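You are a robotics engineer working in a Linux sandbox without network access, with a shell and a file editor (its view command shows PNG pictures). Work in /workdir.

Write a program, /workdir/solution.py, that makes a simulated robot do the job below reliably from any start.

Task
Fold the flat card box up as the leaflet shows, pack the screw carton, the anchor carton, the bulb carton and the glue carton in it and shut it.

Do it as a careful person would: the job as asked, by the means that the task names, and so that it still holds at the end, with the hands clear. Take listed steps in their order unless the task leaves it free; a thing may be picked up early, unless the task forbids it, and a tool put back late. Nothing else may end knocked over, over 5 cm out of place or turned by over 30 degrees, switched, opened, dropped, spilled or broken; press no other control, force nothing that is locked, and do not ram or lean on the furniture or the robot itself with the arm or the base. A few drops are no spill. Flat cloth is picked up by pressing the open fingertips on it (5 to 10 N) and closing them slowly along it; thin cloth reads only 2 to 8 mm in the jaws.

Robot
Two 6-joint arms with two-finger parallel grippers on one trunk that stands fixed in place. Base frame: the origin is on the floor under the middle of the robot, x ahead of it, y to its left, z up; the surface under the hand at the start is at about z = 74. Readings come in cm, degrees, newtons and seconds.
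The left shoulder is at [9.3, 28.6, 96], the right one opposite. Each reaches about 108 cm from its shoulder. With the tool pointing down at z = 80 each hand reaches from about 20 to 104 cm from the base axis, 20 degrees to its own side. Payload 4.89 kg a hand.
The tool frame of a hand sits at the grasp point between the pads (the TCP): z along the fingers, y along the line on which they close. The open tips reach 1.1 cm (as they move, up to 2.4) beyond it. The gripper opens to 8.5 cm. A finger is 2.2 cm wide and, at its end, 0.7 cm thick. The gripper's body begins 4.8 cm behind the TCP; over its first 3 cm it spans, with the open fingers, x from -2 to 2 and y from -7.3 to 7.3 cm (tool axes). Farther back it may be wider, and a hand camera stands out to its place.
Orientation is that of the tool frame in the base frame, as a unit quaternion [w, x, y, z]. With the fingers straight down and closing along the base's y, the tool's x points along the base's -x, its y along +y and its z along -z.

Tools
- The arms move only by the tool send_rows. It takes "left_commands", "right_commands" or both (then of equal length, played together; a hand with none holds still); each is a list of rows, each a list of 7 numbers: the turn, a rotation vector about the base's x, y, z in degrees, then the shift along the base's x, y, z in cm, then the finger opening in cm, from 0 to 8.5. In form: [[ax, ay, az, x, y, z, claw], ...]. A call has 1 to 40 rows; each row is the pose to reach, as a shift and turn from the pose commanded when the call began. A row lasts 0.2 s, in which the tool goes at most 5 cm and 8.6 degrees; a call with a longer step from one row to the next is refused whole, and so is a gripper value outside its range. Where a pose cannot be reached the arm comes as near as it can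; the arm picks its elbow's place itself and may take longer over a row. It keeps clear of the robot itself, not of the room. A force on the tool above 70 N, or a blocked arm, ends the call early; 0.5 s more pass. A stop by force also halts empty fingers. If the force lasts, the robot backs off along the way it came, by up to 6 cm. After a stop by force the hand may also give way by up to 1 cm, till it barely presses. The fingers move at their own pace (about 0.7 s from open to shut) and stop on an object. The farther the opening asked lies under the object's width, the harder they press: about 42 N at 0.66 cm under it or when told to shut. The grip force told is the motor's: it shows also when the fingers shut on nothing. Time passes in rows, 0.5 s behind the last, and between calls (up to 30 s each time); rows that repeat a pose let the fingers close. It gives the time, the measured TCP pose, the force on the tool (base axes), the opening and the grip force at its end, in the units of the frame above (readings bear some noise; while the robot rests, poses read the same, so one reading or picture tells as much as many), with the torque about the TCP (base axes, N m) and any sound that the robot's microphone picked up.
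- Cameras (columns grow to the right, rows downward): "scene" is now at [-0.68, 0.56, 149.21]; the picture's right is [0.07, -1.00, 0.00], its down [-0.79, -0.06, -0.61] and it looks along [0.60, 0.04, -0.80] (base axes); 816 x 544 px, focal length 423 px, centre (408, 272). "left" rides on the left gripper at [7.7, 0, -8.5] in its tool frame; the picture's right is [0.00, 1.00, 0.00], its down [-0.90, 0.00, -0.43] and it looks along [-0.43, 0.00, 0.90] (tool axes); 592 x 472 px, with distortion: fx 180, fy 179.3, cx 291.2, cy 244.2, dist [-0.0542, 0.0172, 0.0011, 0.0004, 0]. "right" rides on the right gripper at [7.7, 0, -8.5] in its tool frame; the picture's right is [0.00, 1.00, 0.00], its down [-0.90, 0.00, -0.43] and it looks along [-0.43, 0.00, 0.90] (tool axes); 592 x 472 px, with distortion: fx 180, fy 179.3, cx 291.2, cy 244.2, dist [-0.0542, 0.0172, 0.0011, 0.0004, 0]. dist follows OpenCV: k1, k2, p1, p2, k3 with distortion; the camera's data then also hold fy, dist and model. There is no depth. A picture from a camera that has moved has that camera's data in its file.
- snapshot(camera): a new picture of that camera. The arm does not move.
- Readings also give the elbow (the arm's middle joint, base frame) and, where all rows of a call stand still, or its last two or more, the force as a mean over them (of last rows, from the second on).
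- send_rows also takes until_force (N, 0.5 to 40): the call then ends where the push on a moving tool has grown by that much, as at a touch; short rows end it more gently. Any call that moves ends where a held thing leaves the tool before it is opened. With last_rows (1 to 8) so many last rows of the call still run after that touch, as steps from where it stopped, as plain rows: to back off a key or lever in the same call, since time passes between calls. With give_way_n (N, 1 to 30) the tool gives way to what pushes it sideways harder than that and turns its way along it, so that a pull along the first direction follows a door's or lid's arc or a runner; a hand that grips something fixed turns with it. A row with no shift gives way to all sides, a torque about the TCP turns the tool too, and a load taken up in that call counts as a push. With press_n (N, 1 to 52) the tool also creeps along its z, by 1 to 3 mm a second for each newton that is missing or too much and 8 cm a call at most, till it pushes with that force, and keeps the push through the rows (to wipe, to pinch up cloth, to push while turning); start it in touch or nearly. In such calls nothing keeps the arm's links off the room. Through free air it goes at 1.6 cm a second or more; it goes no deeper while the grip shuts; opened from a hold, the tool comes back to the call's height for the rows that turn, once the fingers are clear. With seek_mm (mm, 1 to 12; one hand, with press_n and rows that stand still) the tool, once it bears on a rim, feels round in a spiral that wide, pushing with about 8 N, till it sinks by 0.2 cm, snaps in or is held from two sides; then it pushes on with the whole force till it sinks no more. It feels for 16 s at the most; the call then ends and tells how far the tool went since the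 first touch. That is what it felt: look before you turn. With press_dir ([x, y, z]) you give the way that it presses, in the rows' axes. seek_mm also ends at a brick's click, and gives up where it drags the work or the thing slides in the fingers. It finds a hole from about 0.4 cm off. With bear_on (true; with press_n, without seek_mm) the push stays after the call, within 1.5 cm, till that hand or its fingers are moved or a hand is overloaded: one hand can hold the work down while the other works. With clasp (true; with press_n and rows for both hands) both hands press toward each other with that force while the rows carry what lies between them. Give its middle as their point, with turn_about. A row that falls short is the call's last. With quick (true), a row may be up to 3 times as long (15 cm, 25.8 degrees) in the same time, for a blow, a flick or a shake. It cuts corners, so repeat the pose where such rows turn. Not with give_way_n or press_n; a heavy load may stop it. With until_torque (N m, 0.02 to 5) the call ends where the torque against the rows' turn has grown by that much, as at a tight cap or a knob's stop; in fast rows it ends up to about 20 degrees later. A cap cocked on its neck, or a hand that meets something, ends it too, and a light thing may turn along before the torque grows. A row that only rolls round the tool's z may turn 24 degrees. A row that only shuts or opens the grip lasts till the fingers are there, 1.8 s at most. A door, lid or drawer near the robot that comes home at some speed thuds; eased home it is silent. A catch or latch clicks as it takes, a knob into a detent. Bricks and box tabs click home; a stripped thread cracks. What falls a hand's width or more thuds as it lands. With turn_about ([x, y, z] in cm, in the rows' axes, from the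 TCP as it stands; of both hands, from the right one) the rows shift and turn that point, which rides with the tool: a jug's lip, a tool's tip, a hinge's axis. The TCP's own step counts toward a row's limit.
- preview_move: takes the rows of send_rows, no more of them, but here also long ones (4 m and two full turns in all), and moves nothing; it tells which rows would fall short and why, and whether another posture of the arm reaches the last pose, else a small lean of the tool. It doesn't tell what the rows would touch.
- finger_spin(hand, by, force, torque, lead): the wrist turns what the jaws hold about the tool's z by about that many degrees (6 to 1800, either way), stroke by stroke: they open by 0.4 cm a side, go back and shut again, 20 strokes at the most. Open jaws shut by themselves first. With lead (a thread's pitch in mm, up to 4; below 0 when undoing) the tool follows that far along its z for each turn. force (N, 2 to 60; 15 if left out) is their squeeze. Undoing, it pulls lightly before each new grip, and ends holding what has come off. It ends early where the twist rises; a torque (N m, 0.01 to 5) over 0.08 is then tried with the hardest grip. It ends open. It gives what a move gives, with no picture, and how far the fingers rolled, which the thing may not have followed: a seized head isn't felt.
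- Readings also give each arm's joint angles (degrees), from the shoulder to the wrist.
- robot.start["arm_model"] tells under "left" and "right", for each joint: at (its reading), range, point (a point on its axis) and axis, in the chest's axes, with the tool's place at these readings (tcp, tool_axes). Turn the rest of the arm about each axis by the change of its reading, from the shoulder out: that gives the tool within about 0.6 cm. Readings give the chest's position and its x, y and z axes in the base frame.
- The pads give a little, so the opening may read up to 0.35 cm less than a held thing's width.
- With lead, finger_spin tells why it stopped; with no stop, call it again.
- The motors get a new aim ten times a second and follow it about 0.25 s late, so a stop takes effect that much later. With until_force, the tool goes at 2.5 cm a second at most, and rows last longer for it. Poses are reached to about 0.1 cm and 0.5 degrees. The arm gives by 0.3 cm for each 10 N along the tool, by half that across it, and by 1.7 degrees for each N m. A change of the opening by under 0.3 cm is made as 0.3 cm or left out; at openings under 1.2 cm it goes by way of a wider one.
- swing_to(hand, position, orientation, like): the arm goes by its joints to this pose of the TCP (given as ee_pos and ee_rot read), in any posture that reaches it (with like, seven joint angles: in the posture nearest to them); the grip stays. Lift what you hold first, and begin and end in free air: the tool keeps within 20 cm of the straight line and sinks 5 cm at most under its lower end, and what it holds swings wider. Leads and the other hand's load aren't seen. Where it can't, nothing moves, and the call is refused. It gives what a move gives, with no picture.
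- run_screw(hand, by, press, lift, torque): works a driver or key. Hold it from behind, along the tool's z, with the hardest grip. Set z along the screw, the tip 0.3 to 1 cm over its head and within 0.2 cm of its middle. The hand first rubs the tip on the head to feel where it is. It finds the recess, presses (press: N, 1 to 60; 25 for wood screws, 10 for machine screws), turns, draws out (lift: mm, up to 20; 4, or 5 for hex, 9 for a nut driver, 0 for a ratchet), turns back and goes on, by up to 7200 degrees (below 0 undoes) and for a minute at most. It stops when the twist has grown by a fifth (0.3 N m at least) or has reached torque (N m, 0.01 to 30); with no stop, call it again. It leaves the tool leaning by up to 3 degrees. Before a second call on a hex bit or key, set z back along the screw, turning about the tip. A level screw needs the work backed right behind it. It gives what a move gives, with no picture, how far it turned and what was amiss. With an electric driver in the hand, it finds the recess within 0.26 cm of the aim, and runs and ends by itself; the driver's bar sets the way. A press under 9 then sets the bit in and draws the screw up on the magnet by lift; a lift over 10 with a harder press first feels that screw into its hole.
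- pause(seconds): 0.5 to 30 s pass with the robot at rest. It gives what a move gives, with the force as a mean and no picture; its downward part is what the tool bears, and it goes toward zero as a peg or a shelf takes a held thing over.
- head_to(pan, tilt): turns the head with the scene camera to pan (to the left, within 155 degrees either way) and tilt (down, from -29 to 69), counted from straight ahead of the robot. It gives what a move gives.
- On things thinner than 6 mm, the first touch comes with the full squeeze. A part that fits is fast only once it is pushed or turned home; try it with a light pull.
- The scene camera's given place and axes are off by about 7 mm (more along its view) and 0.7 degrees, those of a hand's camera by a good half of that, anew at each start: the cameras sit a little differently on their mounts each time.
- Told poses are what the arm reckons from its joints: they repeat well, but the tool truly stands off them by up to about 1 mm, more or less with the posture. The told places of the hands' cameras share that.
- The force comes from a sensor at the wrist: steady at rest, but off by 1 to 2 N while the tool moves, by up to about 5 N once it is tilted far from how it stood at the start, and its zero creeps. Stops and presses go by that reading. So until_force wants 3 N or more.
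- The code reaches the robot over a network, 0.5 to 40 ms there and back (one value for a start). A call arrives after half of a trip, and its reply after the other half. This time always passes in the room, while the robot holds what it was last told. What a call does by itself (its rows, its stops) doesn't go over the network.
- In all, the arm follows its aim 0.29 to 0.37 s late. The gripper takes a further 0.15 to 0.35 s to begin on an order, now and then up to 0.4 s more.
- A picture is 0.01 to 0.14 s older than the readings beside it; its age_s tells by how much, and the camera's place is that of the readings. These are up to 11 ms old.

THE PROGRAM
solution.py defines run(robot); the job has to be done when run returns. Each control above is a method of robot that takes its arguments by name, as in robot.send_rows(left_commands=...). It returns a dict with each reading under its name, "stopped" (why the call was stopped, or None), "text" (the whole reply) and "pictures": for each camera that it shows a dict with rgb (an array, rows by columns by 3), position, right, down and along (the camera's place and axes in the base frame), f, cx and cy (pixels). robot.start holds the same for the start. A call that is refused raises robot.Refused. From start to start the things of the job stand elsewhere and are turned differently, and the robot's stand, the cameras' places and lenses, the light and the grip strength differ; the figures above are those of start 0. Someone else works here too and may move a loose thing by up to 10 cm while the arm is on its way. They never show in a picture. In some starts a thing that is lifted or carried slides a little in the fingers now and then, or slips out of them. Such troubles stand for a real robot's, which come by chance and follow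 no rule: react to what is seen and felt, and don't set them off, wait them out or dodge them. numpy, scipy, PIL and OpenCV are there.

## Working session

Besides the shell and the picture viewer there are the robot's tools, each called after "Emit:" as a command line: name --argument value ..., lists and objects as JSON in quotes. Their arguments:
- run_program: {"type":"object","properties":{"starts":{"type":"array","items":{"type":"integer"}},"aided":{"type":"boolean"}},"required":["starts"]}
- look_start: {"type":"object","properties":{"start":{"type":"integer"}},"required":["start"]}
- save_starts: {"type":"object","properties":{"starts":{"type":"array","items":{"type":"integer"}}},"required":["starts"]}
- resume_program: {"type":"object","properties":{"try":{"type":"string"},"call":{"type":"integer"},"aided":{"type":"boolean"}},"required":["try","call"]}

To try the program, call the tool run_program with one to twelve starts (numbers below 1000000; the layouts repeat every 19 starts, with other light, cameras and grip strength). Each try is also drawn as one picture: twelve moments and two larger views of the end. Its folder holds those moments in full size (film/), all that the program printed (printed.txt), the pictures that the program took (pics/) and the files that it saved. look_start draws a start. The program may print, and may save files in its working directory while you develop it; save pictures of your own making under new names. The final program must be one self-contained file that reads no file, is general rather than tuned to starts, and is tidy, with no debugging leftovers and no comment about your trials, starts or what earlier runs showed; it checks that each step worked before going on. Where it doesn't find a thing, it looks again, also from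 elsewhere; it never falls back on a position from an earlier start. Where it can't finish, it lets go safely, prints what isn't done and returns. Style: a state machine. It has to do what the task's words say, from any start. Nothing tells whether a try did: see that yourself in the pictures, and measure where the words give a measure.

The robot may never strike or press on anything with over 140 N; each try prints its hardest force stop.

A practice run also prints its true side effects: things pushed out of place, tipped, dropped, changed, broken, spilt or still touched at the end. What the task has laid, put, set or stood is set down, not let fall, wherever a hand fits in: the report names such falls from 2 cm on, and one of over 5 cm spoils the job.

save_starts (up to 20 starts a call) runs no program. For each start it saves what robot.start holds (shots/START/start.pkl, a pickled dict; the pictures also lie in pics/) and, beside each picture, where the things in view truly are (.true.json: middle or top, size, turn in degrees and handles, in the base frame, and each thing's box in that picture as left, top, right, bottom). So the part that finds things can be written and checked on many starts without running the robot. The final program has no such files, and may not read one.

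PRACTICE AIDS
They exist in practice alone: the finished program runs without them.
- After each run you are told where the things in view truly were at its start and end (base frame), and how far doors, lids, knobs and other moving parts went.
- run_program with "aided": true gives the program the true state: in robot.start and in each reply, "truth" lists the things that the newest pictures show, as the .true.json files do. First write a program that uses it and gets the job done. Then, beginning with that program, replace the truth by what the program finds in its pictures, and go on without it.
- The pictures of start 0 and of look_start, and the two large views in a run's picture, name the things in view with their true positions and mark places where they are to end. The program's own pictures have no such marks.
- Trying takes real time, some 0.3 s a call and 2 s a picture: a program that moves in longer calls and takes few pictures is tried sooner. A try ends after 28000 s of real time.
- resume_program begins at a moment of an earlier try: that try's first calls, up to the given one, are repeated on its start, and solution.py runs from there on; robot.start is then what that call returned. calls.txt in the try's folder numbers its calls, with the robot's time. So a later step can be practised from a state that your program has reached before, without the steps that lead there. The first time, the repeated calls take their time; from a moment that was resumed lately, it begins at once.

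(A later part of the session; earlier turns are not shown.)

```bash
cd /workdir/dev; cat src/e_skills.py src/f_job.py src/z_debug.py
```

```text
# ---------------------------------------------------------------- working on the box

OWN_SIDE = {'left': Y, 'right': -Y}
PARKED = {'left': (40, 42, 106), 'right': (40, -45, 106)}
MOUNT_DOUBT = np.array([0.4, 0.4, 0.4, 0.5, 0.5, 0.5])
FINGER_WIDTH = 2.2


def arc(centre, out, radius, angle):
    """The point that has swung up by an angle from lying a radius out from the centre."""
    return np.asarray(centre, float) + radius * (out * cos(angle) + Z * sin(angle))


def crease_of(name, v=0):
    return np.array([*PANELS[name].crease, CARD / 2]) + v * Y


class Skills:
    """Looking at the box, holding it, sliding it and folding its panels; points are in the box frame."""

    def __init__(self, robot):
        self.robot, self.arms, self.belief = robot, Arms(robot), Belief()
        self.room = None

    # poses and readings

    def box_turn(self):
        return about(Z, self.belief['place'][2])

    def pose(self, point, turn, opening=0.0, offset=(0, 0)):
        """The pose that has the middle of the fingertips, or a spot offset from it, at a point."""
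        turn = self.box_turn() * turn
        return Pose(placed(point, self.belief['place']) - turn.apply([*offset, finger_reach(opening)]), turn, opening)

    def pad(self, point, turn, opening, side):
        """The pose that has the tip of one pad, the one on the given side, at a point."""
        return self.pose(point, turn, opening, (0, np.sign(turn.apply(Y) @ side) * opening / 2))

    def flanks(self, point, turn, opening, side):
        """The pose that has both fingertips' narrow edges on the given side at a point."""
        return self.pose(point, turn, opening, (np.sign(turn.apply(X) @ side) * FINGER_WIDTH / 2, 0))

    def lag(self, hand, pose):
        """How far the hand stands off a pose."""
        return self.box_turn().inv().apply(self.arms.measured(hand).tcp - pose.tcp)

    def force(self, hand):
        return self.box_turn().inv().apply(self.arms.force(hand))

    def over(self, hand, pose, height=9):
        """A path up, across and down to a pose."""
        def raised(p):
            return p._replace(tcp=np.maximum(p.tcp, (-np.inf, -np.inf, TABLE + height + finger_reach(0))))

        return [raised(self.arms.aim[hand]), raised(pose), pose]

    def go(self, hand, path, **options):
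        return self.arms.move({hand: path}, **options)

    # looking

    def view(self, camera):
        return View(camera, self.robot.snapshot(camera=camera)['pictures'][camera])

    def park(self, *hands):
        self.arms.move({hand: self.over(hand, Pose(np.array(PARKED[hand], float), hanging(-X), 8.5), 20)
                        for hand in hands}, dwell=0.4)

    def stand_back(self, left=4, right=-14):
        """Both hands go up over the box's middle line, each camera looking at it from its own end."""
        self.arms.move({hand: self.over(hand, self.pose((0, v, 12), hanging(OWN_SIDE[hand], OWN_SIDE[hand], 12), 8))
                        for hand, v in zip(HANDS, (left, right))}, dwell=0.4)

    def look(self, *unsure):
        """Finds the box's place anew, and the folds of the panels named."""
        views = [self.view(camera) for camera in ('scene', *HANDS)]
        self.belief.update_from(views, unsure)

    # holding

    def hold(self, hand, point, lean=20, force=40):
        """Presses the box down at a point, and goes on pressing."""
        side = OWN_SIDE[hand]
        self.go(hand, self.over(hand, self.flanks(np.add(point, 0.15 * Z), hanging(side, side, lean), 6, side)))
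        self.bear(hand, force)

    def bear(self, hand, force, dwell=1):
        self.go(hand, self.arms.shifted(hand), dwell=dwell, press_n=force, press_dir=[0, 0, -1], bear_on=True)

    def let_go(self, hand):
        self.go(hand, self.arms.shifted(hand, 3 * Z), step=1, dwell=0.2)
        self.arms.settle(hand)

    def slide_box(self, needs, liked):
        """Slides the box under the right hand's fingertips to where it has the room that it needs."""
        goal = self.room.best_place(needs, liked)
        enough = min(self.room.margins(needs, goal).min() - 0.5, 1.5)
        for _ in range(6):
            start = self.belief['place']
            if self.room.margins(needs, start).min() > enough and abs(start[2] - goal[2]) < 8:
                return
            share = min(1, 18 / max(abs(goal[2] - start[2]), 1e-6), 10 / np.linalg.norm((goal - start)[:2]))
            grip = (0, -4, CARD), hanging(-X), 8
            self.arms.move({'left': self.over('left', self.pose((0, 24, 14), hanging(Y, Y, 12), 8)),
                            'right': self.over('right', self.pose((0, -16, 10), *grip[1:]))})
            self.go('right', self.over('right', self.pose((0, -4, CARD + 0.15), *grip[1:])), dwell=0.2)
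            self.go('right', self.arms.shifted('right'), dwell=1, press_n=7)
            path = []
            for place in self.room.way(needs, start, start + (goal - start) * share):
                self.belief['place'] = place
                path.append(self.pose(*grip))
            self.go('right', path, step=0.5, press_n=7)
            self.let_go('right')
            self.stand_back(4, -20)
            self.look()
        raise Trouble('the box would not slide to where there is room')

    # folding

    def lift_edge(self, hand, name, crease, turn, opening, length, angle, slack=0.0):
        """Raises a flat panel: a pad pushes on its edge toward the crease and swings up about that."""
        out = PANELS[name].out
        foot = crease * (1, 1, 0)

        def at(radius, height, swing=0):
            return self.pad(arc(foot + height * Z, out, radius, swing), turn, opening, out)

        self.go(hand, self.over(hand, at(length + 0.8, 0.6)), dwell=0.4)
        idle = self.force(hand)
        height = 0.0
        if self.go(hand, at(length + 0.8, -0.6), step=0.12, until_force=4):
            height = self.lag(hand, at(length + 0.8, 0))[2] - 0.06
        if height > 0.22:
            raise Trouble(f'something lies beside the {name}')
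        radius = length - 0.5
        for _ in range(3):
            self.go(hand, at(radius, height), step=0.2, dwell=0.4)
            push = (self.force(hand) - idle) @ out
            if push > 13:
                break
            radius -= min(0.5, (15 - push) / 19)
        self.go(hand, [at(radius + slack * t / angle, height, t) for t in np.linspace(0, angle, 21)[1:]], dwell=0.4)
        self.note('lift', height, radius - length, push, self.force(hand) - idle)

    def overfold(self, hand, name, v, camera, angle, dwell):
        """Folds a panel far enough past upright for it to stand when it has sprung back."""
        panel, crease = PANELS[name], crease_of(name, v)
        turn, opening = hanging(camera, panel.out, 9), 7.5

        def at(t):
            radius = panel.length - 0.85 - 0.35 * ramp(t, 50, 90)
            return self.pad(arc(arc(crease, panel.out, radius, t), panel.out, CARD / 2, t - 90), turn, opening, panel.out)

        start = self.belief[name]
        if start < 15:
            self.lift_edge(hand, name, crease, turn, opening, panel.length, 50)
        else:
            behind = arc(crease, panel.out, panel.length, start) + panel.out * 1.2
            self.go(hand, self.over(hand, self.pad(behind * (1, 1, 0.55), turn, opening, panel.out)))
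        self.go(hand, [at(t) for t in np.linspace(max(55, start - 10), angle, 16)], dwell=dwell)
        self.note('over', self.force(hand))
        self.go(hand, [at(t) for t in np.linspace(angle, 0.38 * angle, 8)])
        self.go(hand, self.arms.shifted(hand, 4 * Z))


# ---------------------------------------------------------------- the job

SLOTS = {'screw': (-2.7, -4.2), 'anchor': (2.7, 3.8), 'bulb': (3.3, -3.7), 'glue': (-3.3, 3.3)}


class Job(Skills):
    """The states: each does its step, checks it and names the next."""

    def find_blank(self):
        self.park(*HANDS)
        views = [self.view('scene')]
        self.belief['place'] = GRID.mean((0, 1))
        self.belief['place'] = TopView(views[0], self.belief).find_box(self.belief['place'])
        for hand, spots in (('right', ((-24, 17, -X), (6, 14, -X), (-6, 19, -Y), (-24, 11, -Y))),
                            ('left', ((8, 13, -X), (-8, 20, -X), (-6, 19, Y), (8, 10, Y)))):
            for v, height, camera in spots:
                self.go(hand, self.pose((1, v, height), hanging(camera), 8.5), dwell=0.4)
                views.append(self.view(hand))
            self.park(hand)
        self.belief.fit(views[1:], {'place': (2, 2, 3)}, (24, 16, 8))
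        self.belief.fit(views[:1], {'scene': 2 * MOUNT_DOUBT}, (18, 10))
        agreeing, _ = self.belief.fit(views, {'place': (1, 1, 2), 'scene': MOUNT_DOUBT, 'left': MOUNT_DOUBT,
                                              'right': MOUNT_DOUBT}, (14, 8, 4, 3))
        self.note('agree', agreeing)
        if agreeing < 900:
            raise Trouble('the cameras do not agree on where the blank lies')
        self.room = Room(TopView(views[0], self.belief))
        return 'make_room'

    def make_room(self):
        self.slide_box(FLAT_BLANK, (50, -7, 0))
        return 'fold_sides'

    def fold_sides(self):
        self.stand_back()
        for s in (NEAR, FAR):
            self.hold('left', (-2 * s, 6, CARD))
            self.overfold('right', ('side', s), -3, -Y, 168, 5)
            self.let_go('left')
            self.belief.update({('side', s): 90, ('front ear', s): -35, ('back ear', s): -35})
            self.stand_back()
            self.look(('side', s), ('front ear', s), ('back ear', s))
        return 'fold_ears'

    def fold_ears(self):
        for name, hand, holder, end in (('front ear', 'left', 'right', 1), ('back ear', 'right', 'left', -1)):
            self.stand_back(13, -13)
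            self.hold(holder, (0, -4 * end, CARD))
            for s in (NEAR, FAR):
                self.sweep_ear(hand, s, end, 154, 4)
                self.belief[name, s] = 88
            self.let_go(holder)
            self.stand_back(9 - 5 * end, -9 - 5 * end)
            self.look((name, NEAR), (name, FAR), ('side', NEAR), ('side', FAR))
        return 'raise_front'

    def sweep_ear(self, hand, s, end, angle, dwell):
        """One finger sweeps the ear round from outside while the other backs the side wall."""
        turn = hanging(OWN_SIDE[hand])
        path = [self.pose((s * u, end * v, 2.6), turn) for u, v in ((13.6, 10.3), (12.6, 12), (11, 13.4))]
        for t in np.linspace(0, angle, 12):
            inner = 9.15 - 3.6 * sin(t) + CARD / 2 * cos(t)
            outer = np.interp(t, (0, 20, 100, 125), (9.3, 10.3, 10.3, 9.3))
            v = 9.3 + 3.6 * cos(t) + CARD / 2 * sin(t) + FINGER_WIDTH / 2
            path.append(self.pose((s * (inner + outer) / 2, end * v, 2.6), turn, outer - inner))
        self.go(hand, self.over(hand, path[0], 7.5))
        self.go(hand, path[1:], dwell=dwell)
        self.note('ear', self.force(hand))
        self.go(hand, path[:-9:-1])
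        self.go(hand, self.arms.shifted(hand, 5 * Z))

    def raise_front(self):
        def at(point, lean=20):
            return self.pad(point, hanging(-X, Y, lean), 4.5, Y)

        def round_foot(t):
            return at(arc(crease_of('front wall'), Y, 6.7, t))

        def round_top(k):
            return at(arc((0, 9.65, 5.25), Y, 3.3 + 0.9 * k, 168 + 47 * k), 20 - 20 * k)

        self.stand_back(18, -13)
        self.hold('right', (0, -5, CARD))
        self.lift_edge('left', 'inner wall', crease_of('wall top'), hanging(-X, Y, 12), 4.5, 5.6, 60, slack=0.4)
        self.go('left', [at((0, 16.3, 4), 12), at((0, 15.7, 3.1))], step=0.5, dwell=0.2)
        self.peek('slide')
        path = [round_foot(t) for t in np.linspace(28, 118, 18)] + [round_top(k) for k in np.linspace(0, 0.6, 6)]
        self.go('left', path, dwell=3)
        self.peek('top')
        self.go('left', path[:10:-1] + [at((0, 16, 8))])
        self.peek('rest')
        return 'roll_front'

    def roll_front(self):
        def at(point, opening, lean):
            return self.pad(point, hanging(-X, Y, lean), opening, -Y)

        def inside(gap):
            """The inner finger on the inner wall, which is this angle off the front wall; the outer one backs that."""
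            k, lean = ramp(gap, 20, 110), 35 * ramp(gap, 30, 108)
            point = arc(arc((0, 8.95 + 0.26 * k, 5.25 + 0.54 * k), -Y, 3.7 - 0.4 * k, gap - 90), -Y, CARD / 2, gap)
            return at(point, (9.8 - point[1]) / cos(lean), lean)

        self.go('left', [at((0, 12.5, 11.5), 4.7, 20), at((0, 15, 11.5), 4.7, 35)]
                + [at(arc(crease_of('front wall'), Y, 7.5, t), 4.7, 35) for t in np.linspace(55, 118, 10)], dwell=0.4)
        self.peek('up')
        self.go('left', [inside(gap) for gap in np.linspace(104, 15, 28)], dwell=0.6)
        self.peek('a15')
        self.go('left', self.pose((0, 9.05, 2.05), hanging(-X), 1.3), dwell=0.6)
        self.go('left', self.pose((0, 9.25, 2.05), hanging(-X)), dwell=1)
        self.peek('b')
        self.go('left', self.pose((0, 9.3, 1.5), hanging(-X)), dwell=1)
        self.peek('c')
        self.go('left', self.arms.shifted('left', opening=3), dwell=0.6)
        self.hold('left', (0, 9.3, 5.7), 30, 25)
        self.bear('left', 25, 3)
        self.peek('press')
        self.let_go('left')
        self.let_go('right')
        self.belief.update({'front wall': 90, 'wall top': 90, 'inner wall': 90})
        self.stand_back(4, -24)
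        self.look(('side', NEAR), ('side', FAR))
        return 'raise_back'

    def raise_back(self):
        def carried(t, opening=0):
            """The outer pad on the flap, with the lid swung up by t."""
            flap = 65 + 30 * ramp(t, 0, 60)
            tip = arc(arc(crease_of('back wall'), -Y, 23.4 - 0.15 * ramp(t, 40, 100), t), -Y, 2.4, flap)
            return self.pad(arc(tip, -Y, CARD / 2, flap - 90), hanging(-X, -Y, 90 - flap), opening, -Y)

        self.hold('left', (0, 3, CARD))
        self.lift_edge('right', 'flap', crease_of('flap'), hanging(-X, -Y, 12), 4.5, 4.25, 50)
        self.go('right', carried(0, 3), step=0.4)
        self.go('right', carried(0), step=0.4, dwell=0.8)
        self.peek('pinched')
        self.go('right', [carried(t) for t in np.linspace(0, 100, 21)], dwell=0.6)
        self.peek('up')
        self.go('right', [carried(t) for t in np.linspace(100, 0, 21)], dwell=3)
        self.peek('down')
        self.let_go('left')
        self.peek('unheld')
        self.go('right', carried(0, 4), dwell=0.6)
        self.go('right', self.pose((0, -42, 14), hanging(-X, -Y, 25), 4), dwell=1)
        self.peek('free')
        return None

    def note(self, *a):
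        pass

    def peek(self, *a):
        pass


def run(robot):
    job, state = Job(robot), 'find_blank'
    while state:
        state = getattr(job, state)()

# ================================================================ development hook
import pickle, base64, traceback
SHORT = {('side',1):('left side','S+'),('side',-1):('right side','S-'),('front ear',1):('left front ear','FE+'),('front ear',-1):('right front ear','FE-'),
 ('back ear',1):('left back ear','BE+'),('back ear',-1):('right back ear','BE-'),'front wall':('front wall','FW'),'wall top':('wall top','WT'),'inner wall':('inner wall','IW'),
 'back wall':('back wall','BW'),'lid':('lid','LID'),('wing',1):('left lid wing','W+'),('wing',-1):('right lid wing','W-'),'flap':('lid flap','LF')}
def fmt(v):
    if isinstance(v,np.ndarray): return '('+','.join(f'{x:.2f}'.rstrip('0').rstrip('.') if abs(x)<1 else f'{x:.1f}' for x in v)+')'
    return f'{v:.2f}' if isinstance(v,float) else str(v)
def print(*a):
    with open('log.txt','a') as f: f.write(' '.join(map(fmt,a))+'\n')
def true_place(T):
    b=T['flat card box']; yaw=(b['yaw']+360)%360-180
    M={'left side':(9.15,0),'right side':(-9.15,0),'front wall':(0,9.65),'back wall':(0,-9.65)}
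    A=[(0,0)];B=[b['centre'][:2]]
    for k,m in M.items():
        if 'flat card box '+k in T: A.append(m);B.append(T['flat card box '+k]['pivot'][:2])
    A=np.array(A,float);B=np.array(B,float)
    if len(A)>2:
        a=A-A.mean(0);bb=B-B.mean(0); yaw=np.degrees(np.arctan2((a[:,0]*bb[:,1]-a[:,1]*bb[:,0]).sum(),(a*bb).sum()))
    return np.r_[B.mean(0)-placed([*A.mean(0),0],(0,0,yaw))[:2],yaw]
class Spy:
    def __init__(s,robot): s.r=robot; s.start=robot.start; s.Refused=robot.Refused; s.n=OFFSET; s.T={}; s.shots=[]; s.clock=0
    def __getattr__(s,k):
        def f(**kw):
            rep=getattr(s.r,k)(**kw); s.n+=1; s.clock=rep.get('clock',s.clock)
            if k=='snapshot':
                c=kw['camera']; s.T.update({t['name']:t for t in rep.get('truth',[])}); s.shots.append((s.n,c,{a:b for a,b in rep['pictures'][c].items() if a!='rgb'},rep.get('truth',[])))
            extra=[l[:130] for l in rep['text'].split('\n') if l.startswith(('heard','stopped')) or 'reach' in l]
            extra=[l for l in extra if not('until_force' in kw and l.startswith('stopped') and 'limit' not in l and 'held' not in l) and not('held thing' in l and not VERBOSE)]
            if extra: print('   !',f'#{s.n}',extra)
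            return rep
        return f
LOOKS=[]; STATES=[]; LAST={}
def folds_of(T): return {k:T['flat card box '+n]['now'] for k,(n,_) in SHORT.items() if 'flat card box '+n in T}
def changed(T):
    F=folds_of(T); out=' '.join(f'{SHORT[k][1]}={a:.0f}' for k,a in F.items() if abs(a-LAST.get(k,0))>1.4)
    LAST.update({k:a for k,a in F.items() if abs(a-LAST.get(k,0))>1.4}); return out
def off(job,T):
    if 'flat card box' not in T: return ''
    d=true_place(T)-job.belief['place']; d[:2]=placed([*d[:2],0],(0,0,-job.belief['place'][2]))[:2]; t=T['flat card box']['tilt']
    return 'off'+fmt(d)+(f' tilt{t}' if t else '')
Plain=Job
class Job(Plain):
    def note(s,*a): print('  ',*a)
    def peek(s,tag,cams=('left','right')):
        if not PEEK: return
        s.robot.T={}
        for c in cams: s.view(c)
        r=s.arms.reply; print('  .',tag,f'#{s.robot.n}','L',s.force('left').round(),r['left_width'],'R',s.force('right').round(),r['right_width'],changed(s.robot.T),off(s,s.robot.T))
    def look(s,*unsure,**kw):
        s.robot.T={}; n=len(s.robot.shots); before=dict(s.belief); err=None; out=None
        try: out=super().look(*unsure,**kw)
        except Trouble as e: err=e
        T=s.robot.T; LOOKS.append((before,unsure,s.robot.shots[n:],dict(s.belief)))
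        print('  look',f'#{s.robot.n}',s.belief['place'],off(s,T),'saw',*[f'{SHORT[k][1]}={s.belief[k]:.0f}' for k in unsure],'| true',changed(T),err or '')
        if CHEAT:
            s.belief.update(folds_of(T))
            if 'flat card box' in T and np.abs(true_place(T)-s.belief['place'])[:2].max()>0.3: s.belief['place']=true_place(T)
        elif err: raise err
        return out
def wrap(name):
    def f(s):
        print(f'== {name} #{s.robot.n} t={s.robot.clock:.0f}')
        STATES.append((s.robot.n,name,pickle.dumps(({k:v for k,v in s.__dict__.items() if k not in('robot','arms','belief','room')},dict(s.belief),s.room and {k:(v.astype(np.float16) if getattr(v,'ndim',0)==2 else v) for k,v in s.room.__dict__.items()},{h:s.arms.aim[h].opening for h in HANDS}))))
        if name==STOP: raise SystemExit
        return getattr(Plain,name)(s)
    return f
for _n in STATE_NAMES: setattr(Job,_n,wrap(_n))
plain_run=run
def run(robot):
    spy=Spy(robot)
    if RESUME:
        import zlib
        name,blob=RESUME; d,b,room,op=pickle.loads(zlib.decompress(base64.b64decode(blob)))
        def first(s):
            s.__dict__.update(d); s.belief.update(b); s.room=Room.__new__(Room); s.room.__dict__.update({k:(v.astype(float) if getattr(v,'ndim',0)==2 else v) for k,v in room.items()})
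            for h in HANDS: s.arms.aim[h]=s.arms.aim[h]._replace(opening=op[h])
            return name
        Job.find_blank=first
    try: plain_run(spy)
    except SystemExit: pass
    except Exception: print(traceback.format_exc()[-900:])
    print('END',f'#{spy.n} t={spy.clock:.0f}')
    pickle.dump((LOOKS,STATES,spy.shots),open('dev.pkl','wb'))
```

```bash
cd /workdir/dev; cat prim.py; for f in e_back.py e_carry.py e_raise.py e_close.py; do echo "### $f"; cat $f; done
```

```text
def lean(d,a): return rotv(np.cross(Z,d),a)      # wrist towards d
def down(cam): return ori(-Z,cam)
def pad(r,e,w): return (0,np.sign(r.apply(Y)@e)*w/2,0)
def via(g,h,pose,z=9):
    p,r,w=g.cmd[h]; zz=g.o[2]+z+2.4
    return [(np.r_[p[:2],max(p[2],zz)],r,w),(np.r_[pose[0][:2],max(zz,pose[0][2])],pose[1],pose[2]),pose]
def hold(g,h,u,v,cam,d,ang=20,w=6.0,f=40,z=9):
    r=lean(d,ang)*down(cam); a=(1.1*np.sign(r.apply(X)@d),0,0)
    g.go(**{h:via(g,h,g.P((u,v,0.4),r,w,a),z)})
    g.go(**{h:g.rel(h,(0,0,0))},hold=5,press_n=f,bear_on=True,press_dir=[0,0,-1])
def unhold(g,h):
    g.go(**{h:g.rel(h,(0,0,3))},step=1,hold=1); g.sync(h)
def lift(g,h,c,e,L,cam,top=50,w=4.5,tilt=12,pre=16,shrink=0,z=9):
    r=lean(e,tilt)*down(cam); a=pad(r,e,w); c=np.array([*c,0.0])
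    g.go(**{h:via(g,h,g.P(c+e*(L+0.8)+Z*0.5,r,w,a),z)},hold=2); f0=g.force(h)
    g.go(**{h:g.rel(h,(0,0,-1.5))},step=0.12,until_force=4); z0=g.tip(h,a)[2]
    x=L-0.5; z0-=0.06
    for k in range(4):
        g.go(**{h:g.P(c+e*x+Z*z0,r,w,a)},step=0.2,hold=2); f1=g.force(h)-f0
        if f1@e>pre-2: break
        x-=min(0.6,(pre-f1@e)/19)
    L1=(g.tip(h,a)-c)@e
    g.go(**{h:[g.P(c+(x-shrink*t/top)*(e*cosd(t)+Z*sind(t))+Z*z0,r,w,a) for t in np.linspace(0,top,21)[1:]]},hold=2)
    print('  lift z0',z0.round(2),'x',round(x,2),'L',L1.round(2),f1.round(1),(g.force(h)-f0).round(1))
    return r,a
def side(g,h,s,top=170,wait=5):
    e=X*s; c=np.array([9.15*s,-3,0.15]); w=4.5
    r,a=lift(g,h,c[:2],e,5.15,-Y)
    def at(t):
        k=np.clip((t-50)/40,0,1)
        return g.P(c+(4.3-0.4*k)*(e*cosd(t)+Z*sind(t))+0.15*(e*sind(t)-Z*cosd(t)),lean(e,12)*down(-Y),w,a)
    g.go(**{h:[at(t) for t in np.linspace(55,top,16)]},hold=int(wait*5)-1); g.say('over',[h])
    g.go(**{h:[at(t) for t in np.linspace(top,65,8)]}); g.go(**{h:g.rel(h,(0,0,4))}); g.say('rest',[h])
def ear(g,h,su,sv,cam,ang=152,wait=3,rho=3.6):
    r=down(cam); path=[g.P((su*u,sv*v,2.6),r,0) for u,v in ((13.6,10.3),(12.6,12.0),(11,13.4))]
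    for t in np.linspace(0,ang,12):
        ub=9.15-rho*sind(t)+0.15*cosd(t); v=9.3+rho*cosd(t)+0.15*sind(t)+1.1
        ua=np.interp(t,[0,20,100,125],[9.3,10.3,10.3,9.3])
        path.append(g.P((su*(ua+ub)/2,sv*v,2.6),r,ua-ub))
    g.go(**{h:via(g,h,path[0],7.5)}); g.go(**{h:path[1:]},hold=int(5*wait)); g.say('ear',[h])
    g.go(**{h:path[::-1][:8]}); g.go(**{h:g.rel(h,(0,0,5))}); g.say('rest',[h])
def fold(g,h,c,e,L,cam,top,wait=5,rel=True):
    c=np.array([*c,0.15]); w=4.5
    r,a=lift(g,h,c[:2],e,L,cam)
    def at(t):
        k=np.clip((t-50)/40,0,1)
        return g.P(c+(L-0.85-0.3*k)*(e*cosd(t)+Z*sind(t))+0.15*(e*sind(t)-Z*cosd(t)),r,w,a)
    g.go(**{h:[at(t) for t in np.linspace(55,top,14)]},hold=int(wait*5)); g.say('over',[h])
    if rel: g.go(**{h:[at(t) for t in np.linspace(top,top*0.4,8)]}); g.go(**{h:g.rel(h,(0,0,4))}); g.say('rest',[h])
def pinch(g):
    r=down(-X); g.go(left=via(g,'left',g.P((0,9.3,2.2),r,4))); g.go(left=g.P((0,9.3,2.2),r,0),hold=4)
def unpinch(g):
    g.go(left=g.rel('left',(0,0,0),4),hold=3); g.go(left=g.rel('left',(0,0,7)))
### e_back.py
def run(robot):
    g=Rig(robot); g.setframe([48.7,-5.12,74],5.5)
    pinch(g); unhold(g,'right')
    for s in (-1,1): ear(g,'right',s,-1,-Y)
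    unpinch(g); g.go(right=via(g,'right',g.P((-8,-28,9),down(-Y),4.5)))
    for s in (-1,1):
        hold(g,'left',-1*s,-17.5,Y,Y)
        fold(g,'right',(8.7*s,-26),X*s,4.2,-Y,165)
        unhold(g,'left'); g.say('x',['left']); g.truthframe(g.last)
    pinch(g); g.say('pinch',['left']); g.truthframe(g.last)
    fold(g,'right',(0,-33.1),-Y,4.2,-X,115,3,False)
    g.say('x',['scene'])
### e_carry.py
def run(robot):
    g=Rig(robot); g.setframe([48.85,-5.2,74],5.65)
    r=lean(-Y,12)*down(-X); a=pad(r,-Y,4.5)
    A=lambda v,z:g.P((0,v,z),r,4.5,a)
    def C(b,w,lf=None):
        lf=75-20*b/65; t=b+lf
        return g.P((0,-9.65-23.4*cosd(b)-2.6*cosd(t),0.15+23.4*sind(b)+2.6*sind(t)),lean(-Y,90-t)*down(-X),w)
    g.go(right=[A(-33.5,4.3),A(-36,3.8),C(0,4.5)],step=0.8); g.go(right=C(0,0),hold=4); g.say(f'in {g.rep["right_width"]}',['right'])
    g.go(right=[C(b,0) for b in np.linspace(0,65,14)],hold=15); g.say(f'up {g.rep["right_width"]}',['right','scene'])
    g.go(right=[C(b,0) for b in np.linspace(65,38,6)],hold=1); g.go(right=C(38,4),hold=4)
    g.go(right=g.rel('right',(0,0,6)),hold=2); g.say(f'rest',['right','scene'])
    unpinch(g); rl=lean(Y,30)*down(Y)
    g.go(left=[g.P((0,9.3,9),rl,6,(1.1,0,0)),g.P((0,9.3,5.8),rl,6,(1.1,0,0))])
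    g.go(left=g.rel('left',(0,0,0)),hold=5,press_n=15,bear_on=True,press_dir=[0,0,-1]); g.say('hold',['left'])
    def B(v,z,w=7.3,l=40):
        r=lean(-Y,l)*down(-X); return g.P((0,v,z),r,w,pad(r,Y,w))
    arc=lambda t,rad=21.5:B(-9.65-rad*cosd(t),0.15+rad*sind(t))
    g.go(right=[B(-31,24),B(-33,16),B(-31,10),arc(22)]); g.say('behind',['right','scene'])
    g.go(right=[arc(t) for t in np.linspace(22,90,10)],hold=2); g.say('vert',['right','left','scene'])
    lid=lambda al,d,**k:B(-9.65+d*cosd(al)-0.15*sind(al),5.3+d*sind(al)+0.15*cosd(al),**k)
    g.go(right=[lid(75,12),lid(60,9),lid(45,7)],hold=2); g.say('45',['right','left','scene'])
    g.go(right=[lid(35,6.3),lid(27,6)],hold=2); g.say('27',['right','left','scene'])
### e_raise.py
def run(robot):
    g=Rig(robot); g.setframe([48.85,-5.2,74],5.65)
    r=lean(-Y,30)*down(-Y)
    K=lambda v,z:g.P((0,v,z),r,5,(-1.1,0,0))
    arc=lambda t,rad=21:K(-9.65-rad*cosd(t),0.15+rad*sind(t))
    g.go(right=[K(-39,16),K(-35,2.5),arc(7)]); g.say('under',['right'])
    g.go(right=[arc(t) for t in np.linspace(7,50,8)],hold=1); g.say('50',['right','left'])
    g.go(right=[arc(t) for t in np.linspace(50,102,8)],hold=25); g.say('up',['right','left'])
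    g.go(right=[arc(t) for t in np.linspace(102,30,10)],hold=2); g.say('rest',['right','left'])
    unpinch(g); rl=lean(Y,30)*down(Y)
    g.go(left=[g.P((0,9.3,9),rl,6,(1.1,0,0)),g.P((0,9.3,5.8),rl,6,(1.1,0,0))])
    g.go(left=g.rel('left',(0,0,0)),hold=5,press_n=25,bear_on=True,press_dir=[0,0,-1]); g.say('hold',['left'])
    def B(v,z,w=7.3,l=40):
        r=lean(-Y,l)*down(-X); return g.P((0,v,z),r,w,pad(r,Y,w))
    arc=lambda t,rad=21.5:B(-9.65-rad*cosd(t),0.15+rad*sind(t))
    g.go(right=[K(-36,12),B(-35,12),arc(30)]); g.say('behind',['right','left'])
    g.go(right=[arc(t) for t in np.linspace(30,90,10)],hold=2); g.say('vert',['right','left','scene'])
    lid=lambda al,d,**k:B(-9.65+d*cosd(al)-0.15*sind(al),5.3+d*sind(al)+0.15*cosd(al),**k)
    g.go(right=[lid(75,12),lid(60,9),lid(45,7)],hold=2); g.say('45',['right','left','scene'])
    g.go(right=[lid(35,6.3),lid(27,6)],hold=2); g.say('27',['right','left','scene'])
### e_close.py
def run(robot):
    g=Rig(robot); g.setframe([48.85,-5.2,74],5.65)
    rl=lean(Y,30)*down(Y); K=lambda v,z:g.P((0,v,z),rl,6,(-1.1,0,0))
    def B(v,z,w=7.3,l=40):
        r=lean(-Y,l)*down(-X); return g.P((0,v,z),r,w,pad(r,Y,w))
    def lid(al,d=6,za=3.8):
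        v=-9.65+d*cosd(al)-0.15*sind(al); z=5.3+d*sind(al)+0.15*cosd(al)
        return B(v,z,np.hypot(v+9.85,z-za),np.degrees(np.arctan2(z-za,v+9.85)))
    S=lambda t:g.say(t,['right','left','scene'])
    g.go(left=g.rel('left',(0,1,2)),step=1); g.sync('left'); g.go(left=K(13,9.5)); S('free')
    g.go(right=[lid(a) for a in (35,25,16)],step=0.5,hold=2); S('16')
    g.go(left=[K(10.5,8.6),K(9.2,7.9),K(8.15,7.55)],step=0.4,hold=2); S('tuck')
    g.go(right=lid(8),step=0.2,hold=2); S('8')
    g.go(left=K(11,9),hold=2); S('off')
    g.go(right=lid(0),step=0.2,hold=2); S('0')
    g.go(left=[K(9,11),K(5,11),K(5,8)]); g.go(left=K(5,6),step=0.2,until_force=15); S('press')
    g.go(left=g.rel('left',(0,0,0)),hold=30); S('held')
    g.go(right=g.rel('right',(0,-3,5)),hold=2); S('roff')
    g.go(left=g.rel('left',(0,3,5)),hold=2); S('loff')
    robot.pause(seconds=20); S('later')
```

```bash
cd /workdir/dev; ./L 037; cat vt.py; cat mont.py; ls /workdir/runs | tail -8; ls /workdir/runs/037_start3
```

```text
08:14:52
##### 037_start16
== find_blank #0 t=0
   agree 1572
== make_room #20 t=40
  look #29 (40.3,-12.6,13.6) off(0.03,-0.08,-0) saw | true  
  look #38 (42.6,-14.4,6.5) off(-0.03,-0.08,-0.05) saw | true  
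  look #47 (43.9,-15.9,1.4) off(0.04,-0.07,0.11) saw | true  
  look #57 (44.0,-15.9,1.3) off(0.02,-0.1,-0.06) saw | true  
  look #66 (43.9,-16.0,1.3) off(0.01,-0.07,-0.19) saw | true  
  look #75 (43.9,-16.0,1.2) off(0.03,-0.07,-0.09) saw | true  
Traceback (most recent call last):
  File "solution.py", line 926, in run
    try: plain_run(spy)
         ~~~~~~~~~^^^^^
  File "solution.py", line 842, in run
    state = getattr(job, state)()
  File "solution.py", line 912, in f
    return getattr(Plain,name)(s)
           ~~~~~~~~~~~~~~~~~~~^^^
  File "solution.py", line 715, in make_room
    self.slide_box(FLAT_BLANK, (50, -7, 0))
    ~~~~~~~~~~~~~~^^^^^^^^^^^^^^^^^^^^^^^^^
  File "solution.py", line 635, in slide_box
    raise Trouble('the box would not slide to where there is room')
<run_path>.Trouble: the box would not slide to where there is room

END #75 t=154
##### 037_start3
== find_blank #0 t=0
   agree 1714
== make_room #20 t=39
  look #29 (53.5,-14.1,-33.7) off(-0.09,-0.01,0.18) saw | true  
  look #38 (53.5,-14.1,-33.6) off(-0.08,-0.01,0) saw | true  
  look #47 (53.5,-14.1,-33.5) off(-0.08,-0.01,0.07) saw | true  
  look #56 (53.3,-14.1,-33.3) off(-0.09,0.02,0.12) saw | true  
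  look #65 (53.3,-14.1,-33.4) off(-0.08,0,-0.11) saw | true  
  look #74 (53.2,-14.1,-33.3) off(-0.07,0.01,-0.14) saw | true  
Traceback (most recent call last):
  File "solution.py", line 926, in run
    try: plain_run(spy)
         ~~~~~~~~~^^^^^
  File "solution.py", line 842, in run
    state = getattr(job, state)()
  File "solution.py", line 912, in f
    return getattr(Plain,name)(s)
           ~~~~~~~~~~~~~~~~~~~^^^
  File "solution.py", line 715, in make_room
    self.slide_box(FLAT_BLANK, (50, -7, 0))
    ~~~~~~~~~~~~~~^^^^^^^^^^^^^^^^^^^^^^^^^
  File "solution.py", line 635, in slide_box
    raise Trouble('the box would not slide to where there is room')
<run_path>.Trouble: the box would not slide to where there is room

END #74 t=147
##### 037_start6
== find_blank #0 t=0
   agree 1744
== make_room #20 t=39
  look #29 (40.6,-12.1,-8.2) off(0.06,0.09,0.06) saw | true  
  look #38 (40.3,-10.7,-6.2) off(0.03,0.06,-0.05) saw | true  
== fold_sides #38 t=77
   lift 0.05 -1.38 10.34 (-15.9,-5.7,4.2)
   over (-0.2,-0.02,-0.5)
  look #57 (40.8,-10.7,-5.2) off(0.06,0.04,0.07) saw S-=83 FE-=-22 BE-=-28 | true S-=14 
   lift -0.01 -0.86 14.39 (11.2,-3.7,5.7)
   over (4.1,0.08,9.7)
  look #74 (40.8,-10.7,-5.5) off(0.04,0.04,0.16) saw S+=92 FE+=-38 BE+=-38 | true S+=91 FE+=-37 BE+=-37 
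== fold_ears #74 t=156
   ear (0.14,0.62,0.3)
   ear (0.06,0.41,1.1)
  look #91 (40.8,-10.8,-5.4) off(0.05,0.09,-0.09) saw FE-=1 FE+=94 S-=13 S+=90 | true S+=89 FE+=89 
   ear (-0.23,-0.73,0)
   ear (1.1,0,1.6)
  look #109 (40.8,-10.8,-5.3) off(0.14,0.05,-0.01) saw BE-=88 BE+=109 S-=11 S+=91 | true S+=91 BE+=89 
== raise_front #109 t=238
   lift 0.06 -0.78 14.98 (-0.9,7.4,4.3)
  . slide #120 L (-1.0,4.0,2.0) 4.57 R (-4.0,-3.0,38.0) 6.55 WT=33 IW=47 off(0.18,-0.09,0.02)
  . top #123 L (0,0,5.0) 4.57 R (-4.0,-2.0,40.0) 6.62 FW=90 WT=63 IW=55 off(0.22,-0.09,0.18)
  . rest #126 L (-1.0,-0,0) 4.57 R (-4.0,-2.0,41.0) 6.62 FW=47 WT=34 IW=28 off(0.22,-0.09,0.18)
== roll_front #126 t=275
  . up #129 L (-1.0,1.0,2.0) 4.57 R (-4.0,-1.0,40.0) 6.62 FW=90 WT=42 IW=33 off(0.24,-0.09,0.16)
  . a15 #132 L (-0,-1.0,8.0) 2.12 R (-4.0,-1.0,41.0) 6.62 WT=97 IW=62 off(0.26,-0.08,0.01)
  . b #136 L (1.0,-10.0,1.0) 1.91 R (-5.0,0,40.0) 6.62 WT=89 IW=74 off(0.25,-0.04,-0.01)
  . c #139 L (-2.0,-10.0,12.0) 1.91 R (-4.0,0,40.0) 6.62 IW=76 off(0.25,-0.02,0.14)
  . press #145 L (-3.0,2.0,25.0) 6.34 R (-4.0,-1.0,39.0) 6.62 FW=47 WT=68 IW=54 off(0.25,-0.02,0.14)
  look #153 (41.2,-7.6,-5.2) off(0.1,-3.2,0.07) saw S-=12 S+=92 | true FW=50 WT=53 IW=42 
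== raise_back #153 t=314
   lift 0.09 -0.80 16.27 (-1.0,-13.3,7.0)
  . pinched #165 L (-5.0,7.0,39.0) 6.73 R (-4.0,-30.0,32.0) 0.00 LF=49 off(0.1,0.37,0.25)
  . up #169 L (-5.0,7.0,39.0) 6.77 R (-1.0,-0,0) 0.00  off(0.1,0.35,0.25)
  . down #172 L (-5.0,6.0,39.0) 6.77 R (-1.0,-0,-0) 0.00 LF=28 off(0.12,0.34,0.11)
  . unheld #176 L (-1.0,1.0,1.0) 5.90 R (-1.0,-1.0,-0) 0.00  off(0.1,0.31,0.09)
  . free #180 L (-1.0,1.0,0) 5.90 R (-1.0,-0,-1.0) 4.00  off(0.1,0.31,0.09)
END #180 t=359
import pickle,glob,time
for f in sorted(glob.glob('/workdir/dev/src/[a-y]_*.py')): exec(compile(open(f).read(),f,'exec'))
def draw(B,v,span=3,sc=1.5):
    im=cv2.resize(np.ascontiguousarray(v.picture['rgb'][:,:,::-1]),None,fx=sc,fy=sc,interpolation=cv2.INTER_CUBIC)
    P=lambda p:tuple(((p+0.5)*sc-0.5).round().astype(int).tolist())
    for p in v.project(B.edge_points()[1],B[v.camera]): cv2.circle(im,P(p),0,(255,0,0),-1)
    for p in B.match_outline(v,span)[2]: cv2.circle(im,P(p),1,(0,255,0),-1)
    return im
def tile(ims,cols,out='/workdir/dev/m.png'):
    H=max(i.shape[0] for i in ims);W=max(i.shape[1] for i in ims)
    ims=[cv2.copyMakeBorder(i,0,H-i.shape[0],0,W-i.shape[1],0) for i in ims]
    while len(ims)%cols: ims.append(ims[0]*0)
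    cv2.imwrite(out,np.vstack([np.hstack(ims[i:i+cols]) for i in range(0,len(ims),cols)]))
np.set_printoptions(precision=2,suppress=True,linewidth=200)
def true_place(truth):
    T={t['name']:t for t in truth}; b=T['flat card box']; yaw=(b['yaw']+360)%360-180
    M={'left side':(9.15,0),'right side':(-9.15,0),'front wall':(0,9.65),'back wall':(0,-9.65)}
    if abs(T.get('flat card box back wall',{'now':9})['now'])<.5: M['lid']=(0,-14.77)
    if 'lid' in M and abs(T.get('flat card box lid',{'now':9})['now'])<.5: M['lid flap']=(0,-33.06)
    A=[(0,0)];B=[b['centre'][:2]]
    for k,m in M.items():
        if 'flat card box '+k in T: A.append(m);B.append(T['flat card box '+k]['pivot'][:2])
    A=np.array(A,float);B=np.array(B,float)
    if len(A)>2:
        a=A-A.mean(0);bb=B-B.mean(0); yaw=np.degrees(np.arctan2((a[:,0]*bb[:,1]-a[:,1]*bb[:,0]).sum(),(a*bb).sum()))
    return np.r_[B.mean(0)-placed([*A.mean(0),0],(0,0,yaw))[:2],yaw]
import sys,cv2,numpy as np,glob,os
def mont(files,out,cols=3,scale=1.0,crop=None):
    ims=[]
    for f in files:
        im=cv2.imread(f)
        if crop: im=im[crop[1]:crop[3],crop[0]:crop[2]]
        im=cv2.resize(im,None,fx=scale,fy=scale,interpolation=cv2.INTER_CUBIC if scale>1 else cv2.INTER_AREA)
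        cv2.putText(im,os.path.basename(f)[:-4],(4,16),0,0.5,(0,255,0),1)
        ims.append(im)
    H=max(i.shape[0] for i in ims);W=max(i.shape[1] for i in ims)
    ims=[cv2.copyMakeBorder(i,0,H-i.shape[0],0,W-i.shape[1],0) for i in ims]
    while len(ims)%cols: ims.append(ims[0]*0)
    cv2.imwrite(out,np.vstack([np.hstack(ims[i:i+cols]) for i in range(0,len(ims),cols)]))
if __name__=='__main__':
    mont(sys.argv[3:],'/workdir/dev/m.png',int(sys.argv[1]),float(sys.argv[2]))
035_start16
035_start3
035_start5
035_start6
036_start6
037_start16
037_start3
037_start6
calls.txt
dev.pkl
film
film.png
log.txt
pics
printed.txt
solution.py
```

View /workdir/start0/pics/000_scene.png

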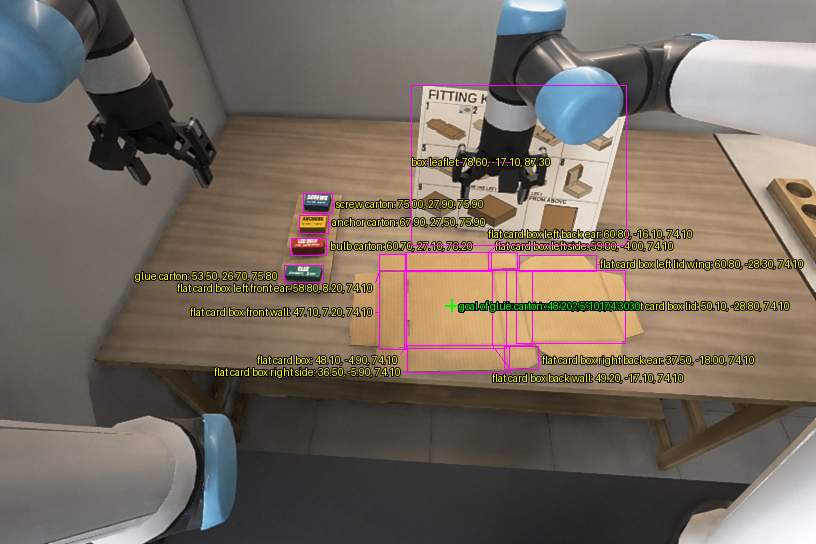

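View /workdir/runs/037_start3/film.png

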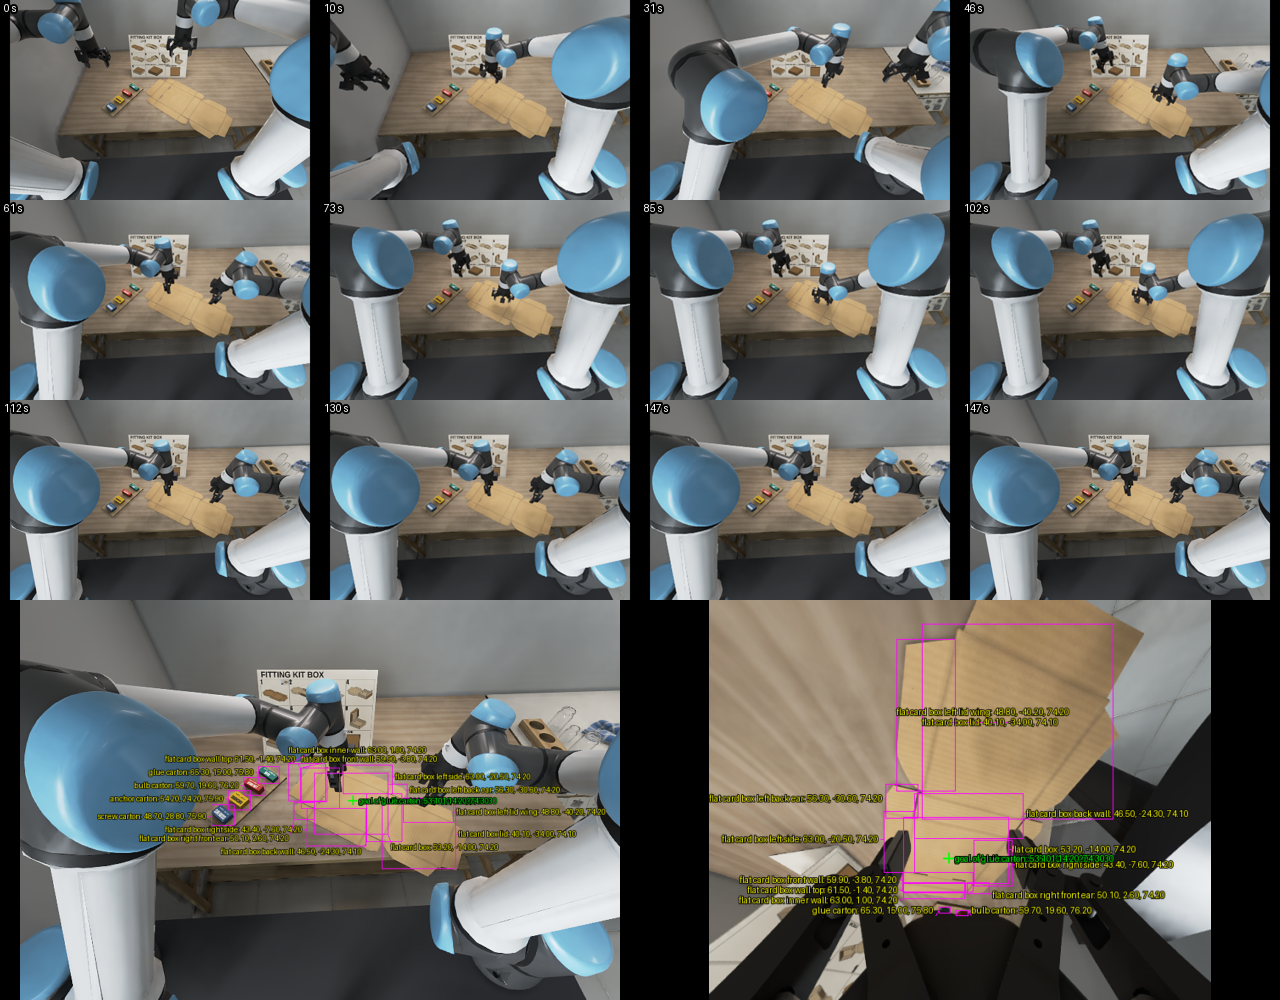

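```bash
cd /workdir/runs; sed -n 18,40p 037_start3/calls.txt | cut -c1-260; cat 034*/printed.txt | head -60; tail -30 034*/solution.py
```

```text
18 33.5 s send_rows
19 33.5 s snapshot
20 39.4 s send_rows
21 45.7 s send_rows
22 48.6 s send_rows
23 50.5 s send_rows
24 54.5 s send_rows
25 56.2 s send_rows
26 60.6 s send_rows
27 60.7 s snapshot
28 60.7 s snapshot
29 60.8 s snapshot
30 64.7 s send_rows
31 67.4 s send_rows
32 69.2 s send_rows
33 71.5 s send_rows
34 73.2 s send_rows
35 77.6 s send_rows
36 77.7 s snapshot
37 77.7 s snapshot
38 77.7 s snapshot
39 81.9 s send_rows
40 84.7 s send_rows
def ear(g,h,su,sv,cam,ang=152,wait=3,rho=3.6):
    r=down(cam); path=[g.P((su*u,sv*v,2.6),r,0) for u,v in ((13.6,10.3),(12.6,12.0),(11,13.4))]
    for t in np.linspace(0,ang,12):
        ub=9.15-rho*sind(t)+0.15*cosd(t); v=9.3+rho*cosd(t)+0.15*sind(t)+1.1
        ua=np.interp(t,[0,20,100,125],[9.3,10.3,10.3,9.3])
        path.append(g.P((su*(ua+ub)/2,sv*v,2.6),r,ua-ub))
    g.go(**{h:via(g,h,path[0],7.5)}); g.go(**{h:path[1:]},hold=int(5*wait)); g.say('ear',[h])
    g.go(**{h:path[::-1][:8]}); g.go(**{h:g.rel(h,(0,0,5))}); g.say('rest',[h])
def fold(g,h,c,e,L,cam,top,wait=5,rel=True):
    c=np.array([*c,0.15]); w=4.5
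    r,a=lift(g,h,c[:2],e,L,cam)
    def at(t):
        k=np.clip((t-50)/40,0,1)
        return g.P(c+(L-0.85-0.3*k)*(e*cosd(t)+Z*sind(t))+0.15*(e*sind(t)-Z*cosd(t)),r,w,a)
    g.go(**{h:[at(t) for t in np.linspace(55,top,14)]},hold=int(wait*5)); g.say('over',[h])
    if rel: g.go(**{h:[at(t) for t in np.linspace(top,top*0.4,8)]}); g.go(**{h:g.rel(h,(0,0,4))}); g.say('rest',[h])
def pinch(g):
    r=down(-X); g.go(left=via(g,'left',g.P((0,9.3,2.2),r,4))); g.go(left=g.P((0,9.3,2.2),r,0),hold=4)
def unpinch(g):
    g.go(left=g.rel('left',(0,0,0),4),hold=3); g.go(left=g.rel('left',(0,0,7)))
def run(robot):
    g=Rig(robot); g.truthframe()
    r=down(-X)
    g.go(right=g.P((0,-8,8),r,7)); g.say('above',['right'])
    for f,w in ((6,7),(15,7),(15,0),(35,0)):
        g.go(right=[g.P((0,-8,3),r,w),g.P((0,-8,0.5),r,w)],hold=2)
        g.go(right=g.rel('right',(0,0,0)),hold=8,press_n=f); g.say(f'press {f} {w}',['right'])
        g.go(right=g.rel('right',(-2,0,0)),step=0.3,hold=2,press_n=f); g.say('drag u',['right'])
        g.go(right=g.rel('right',(2,-2,0)),step=0.3,hold=2,press_n=f); g.say('drag uv',['right'])
        unhold(g,'right'); g.truthframe(g.last)
```

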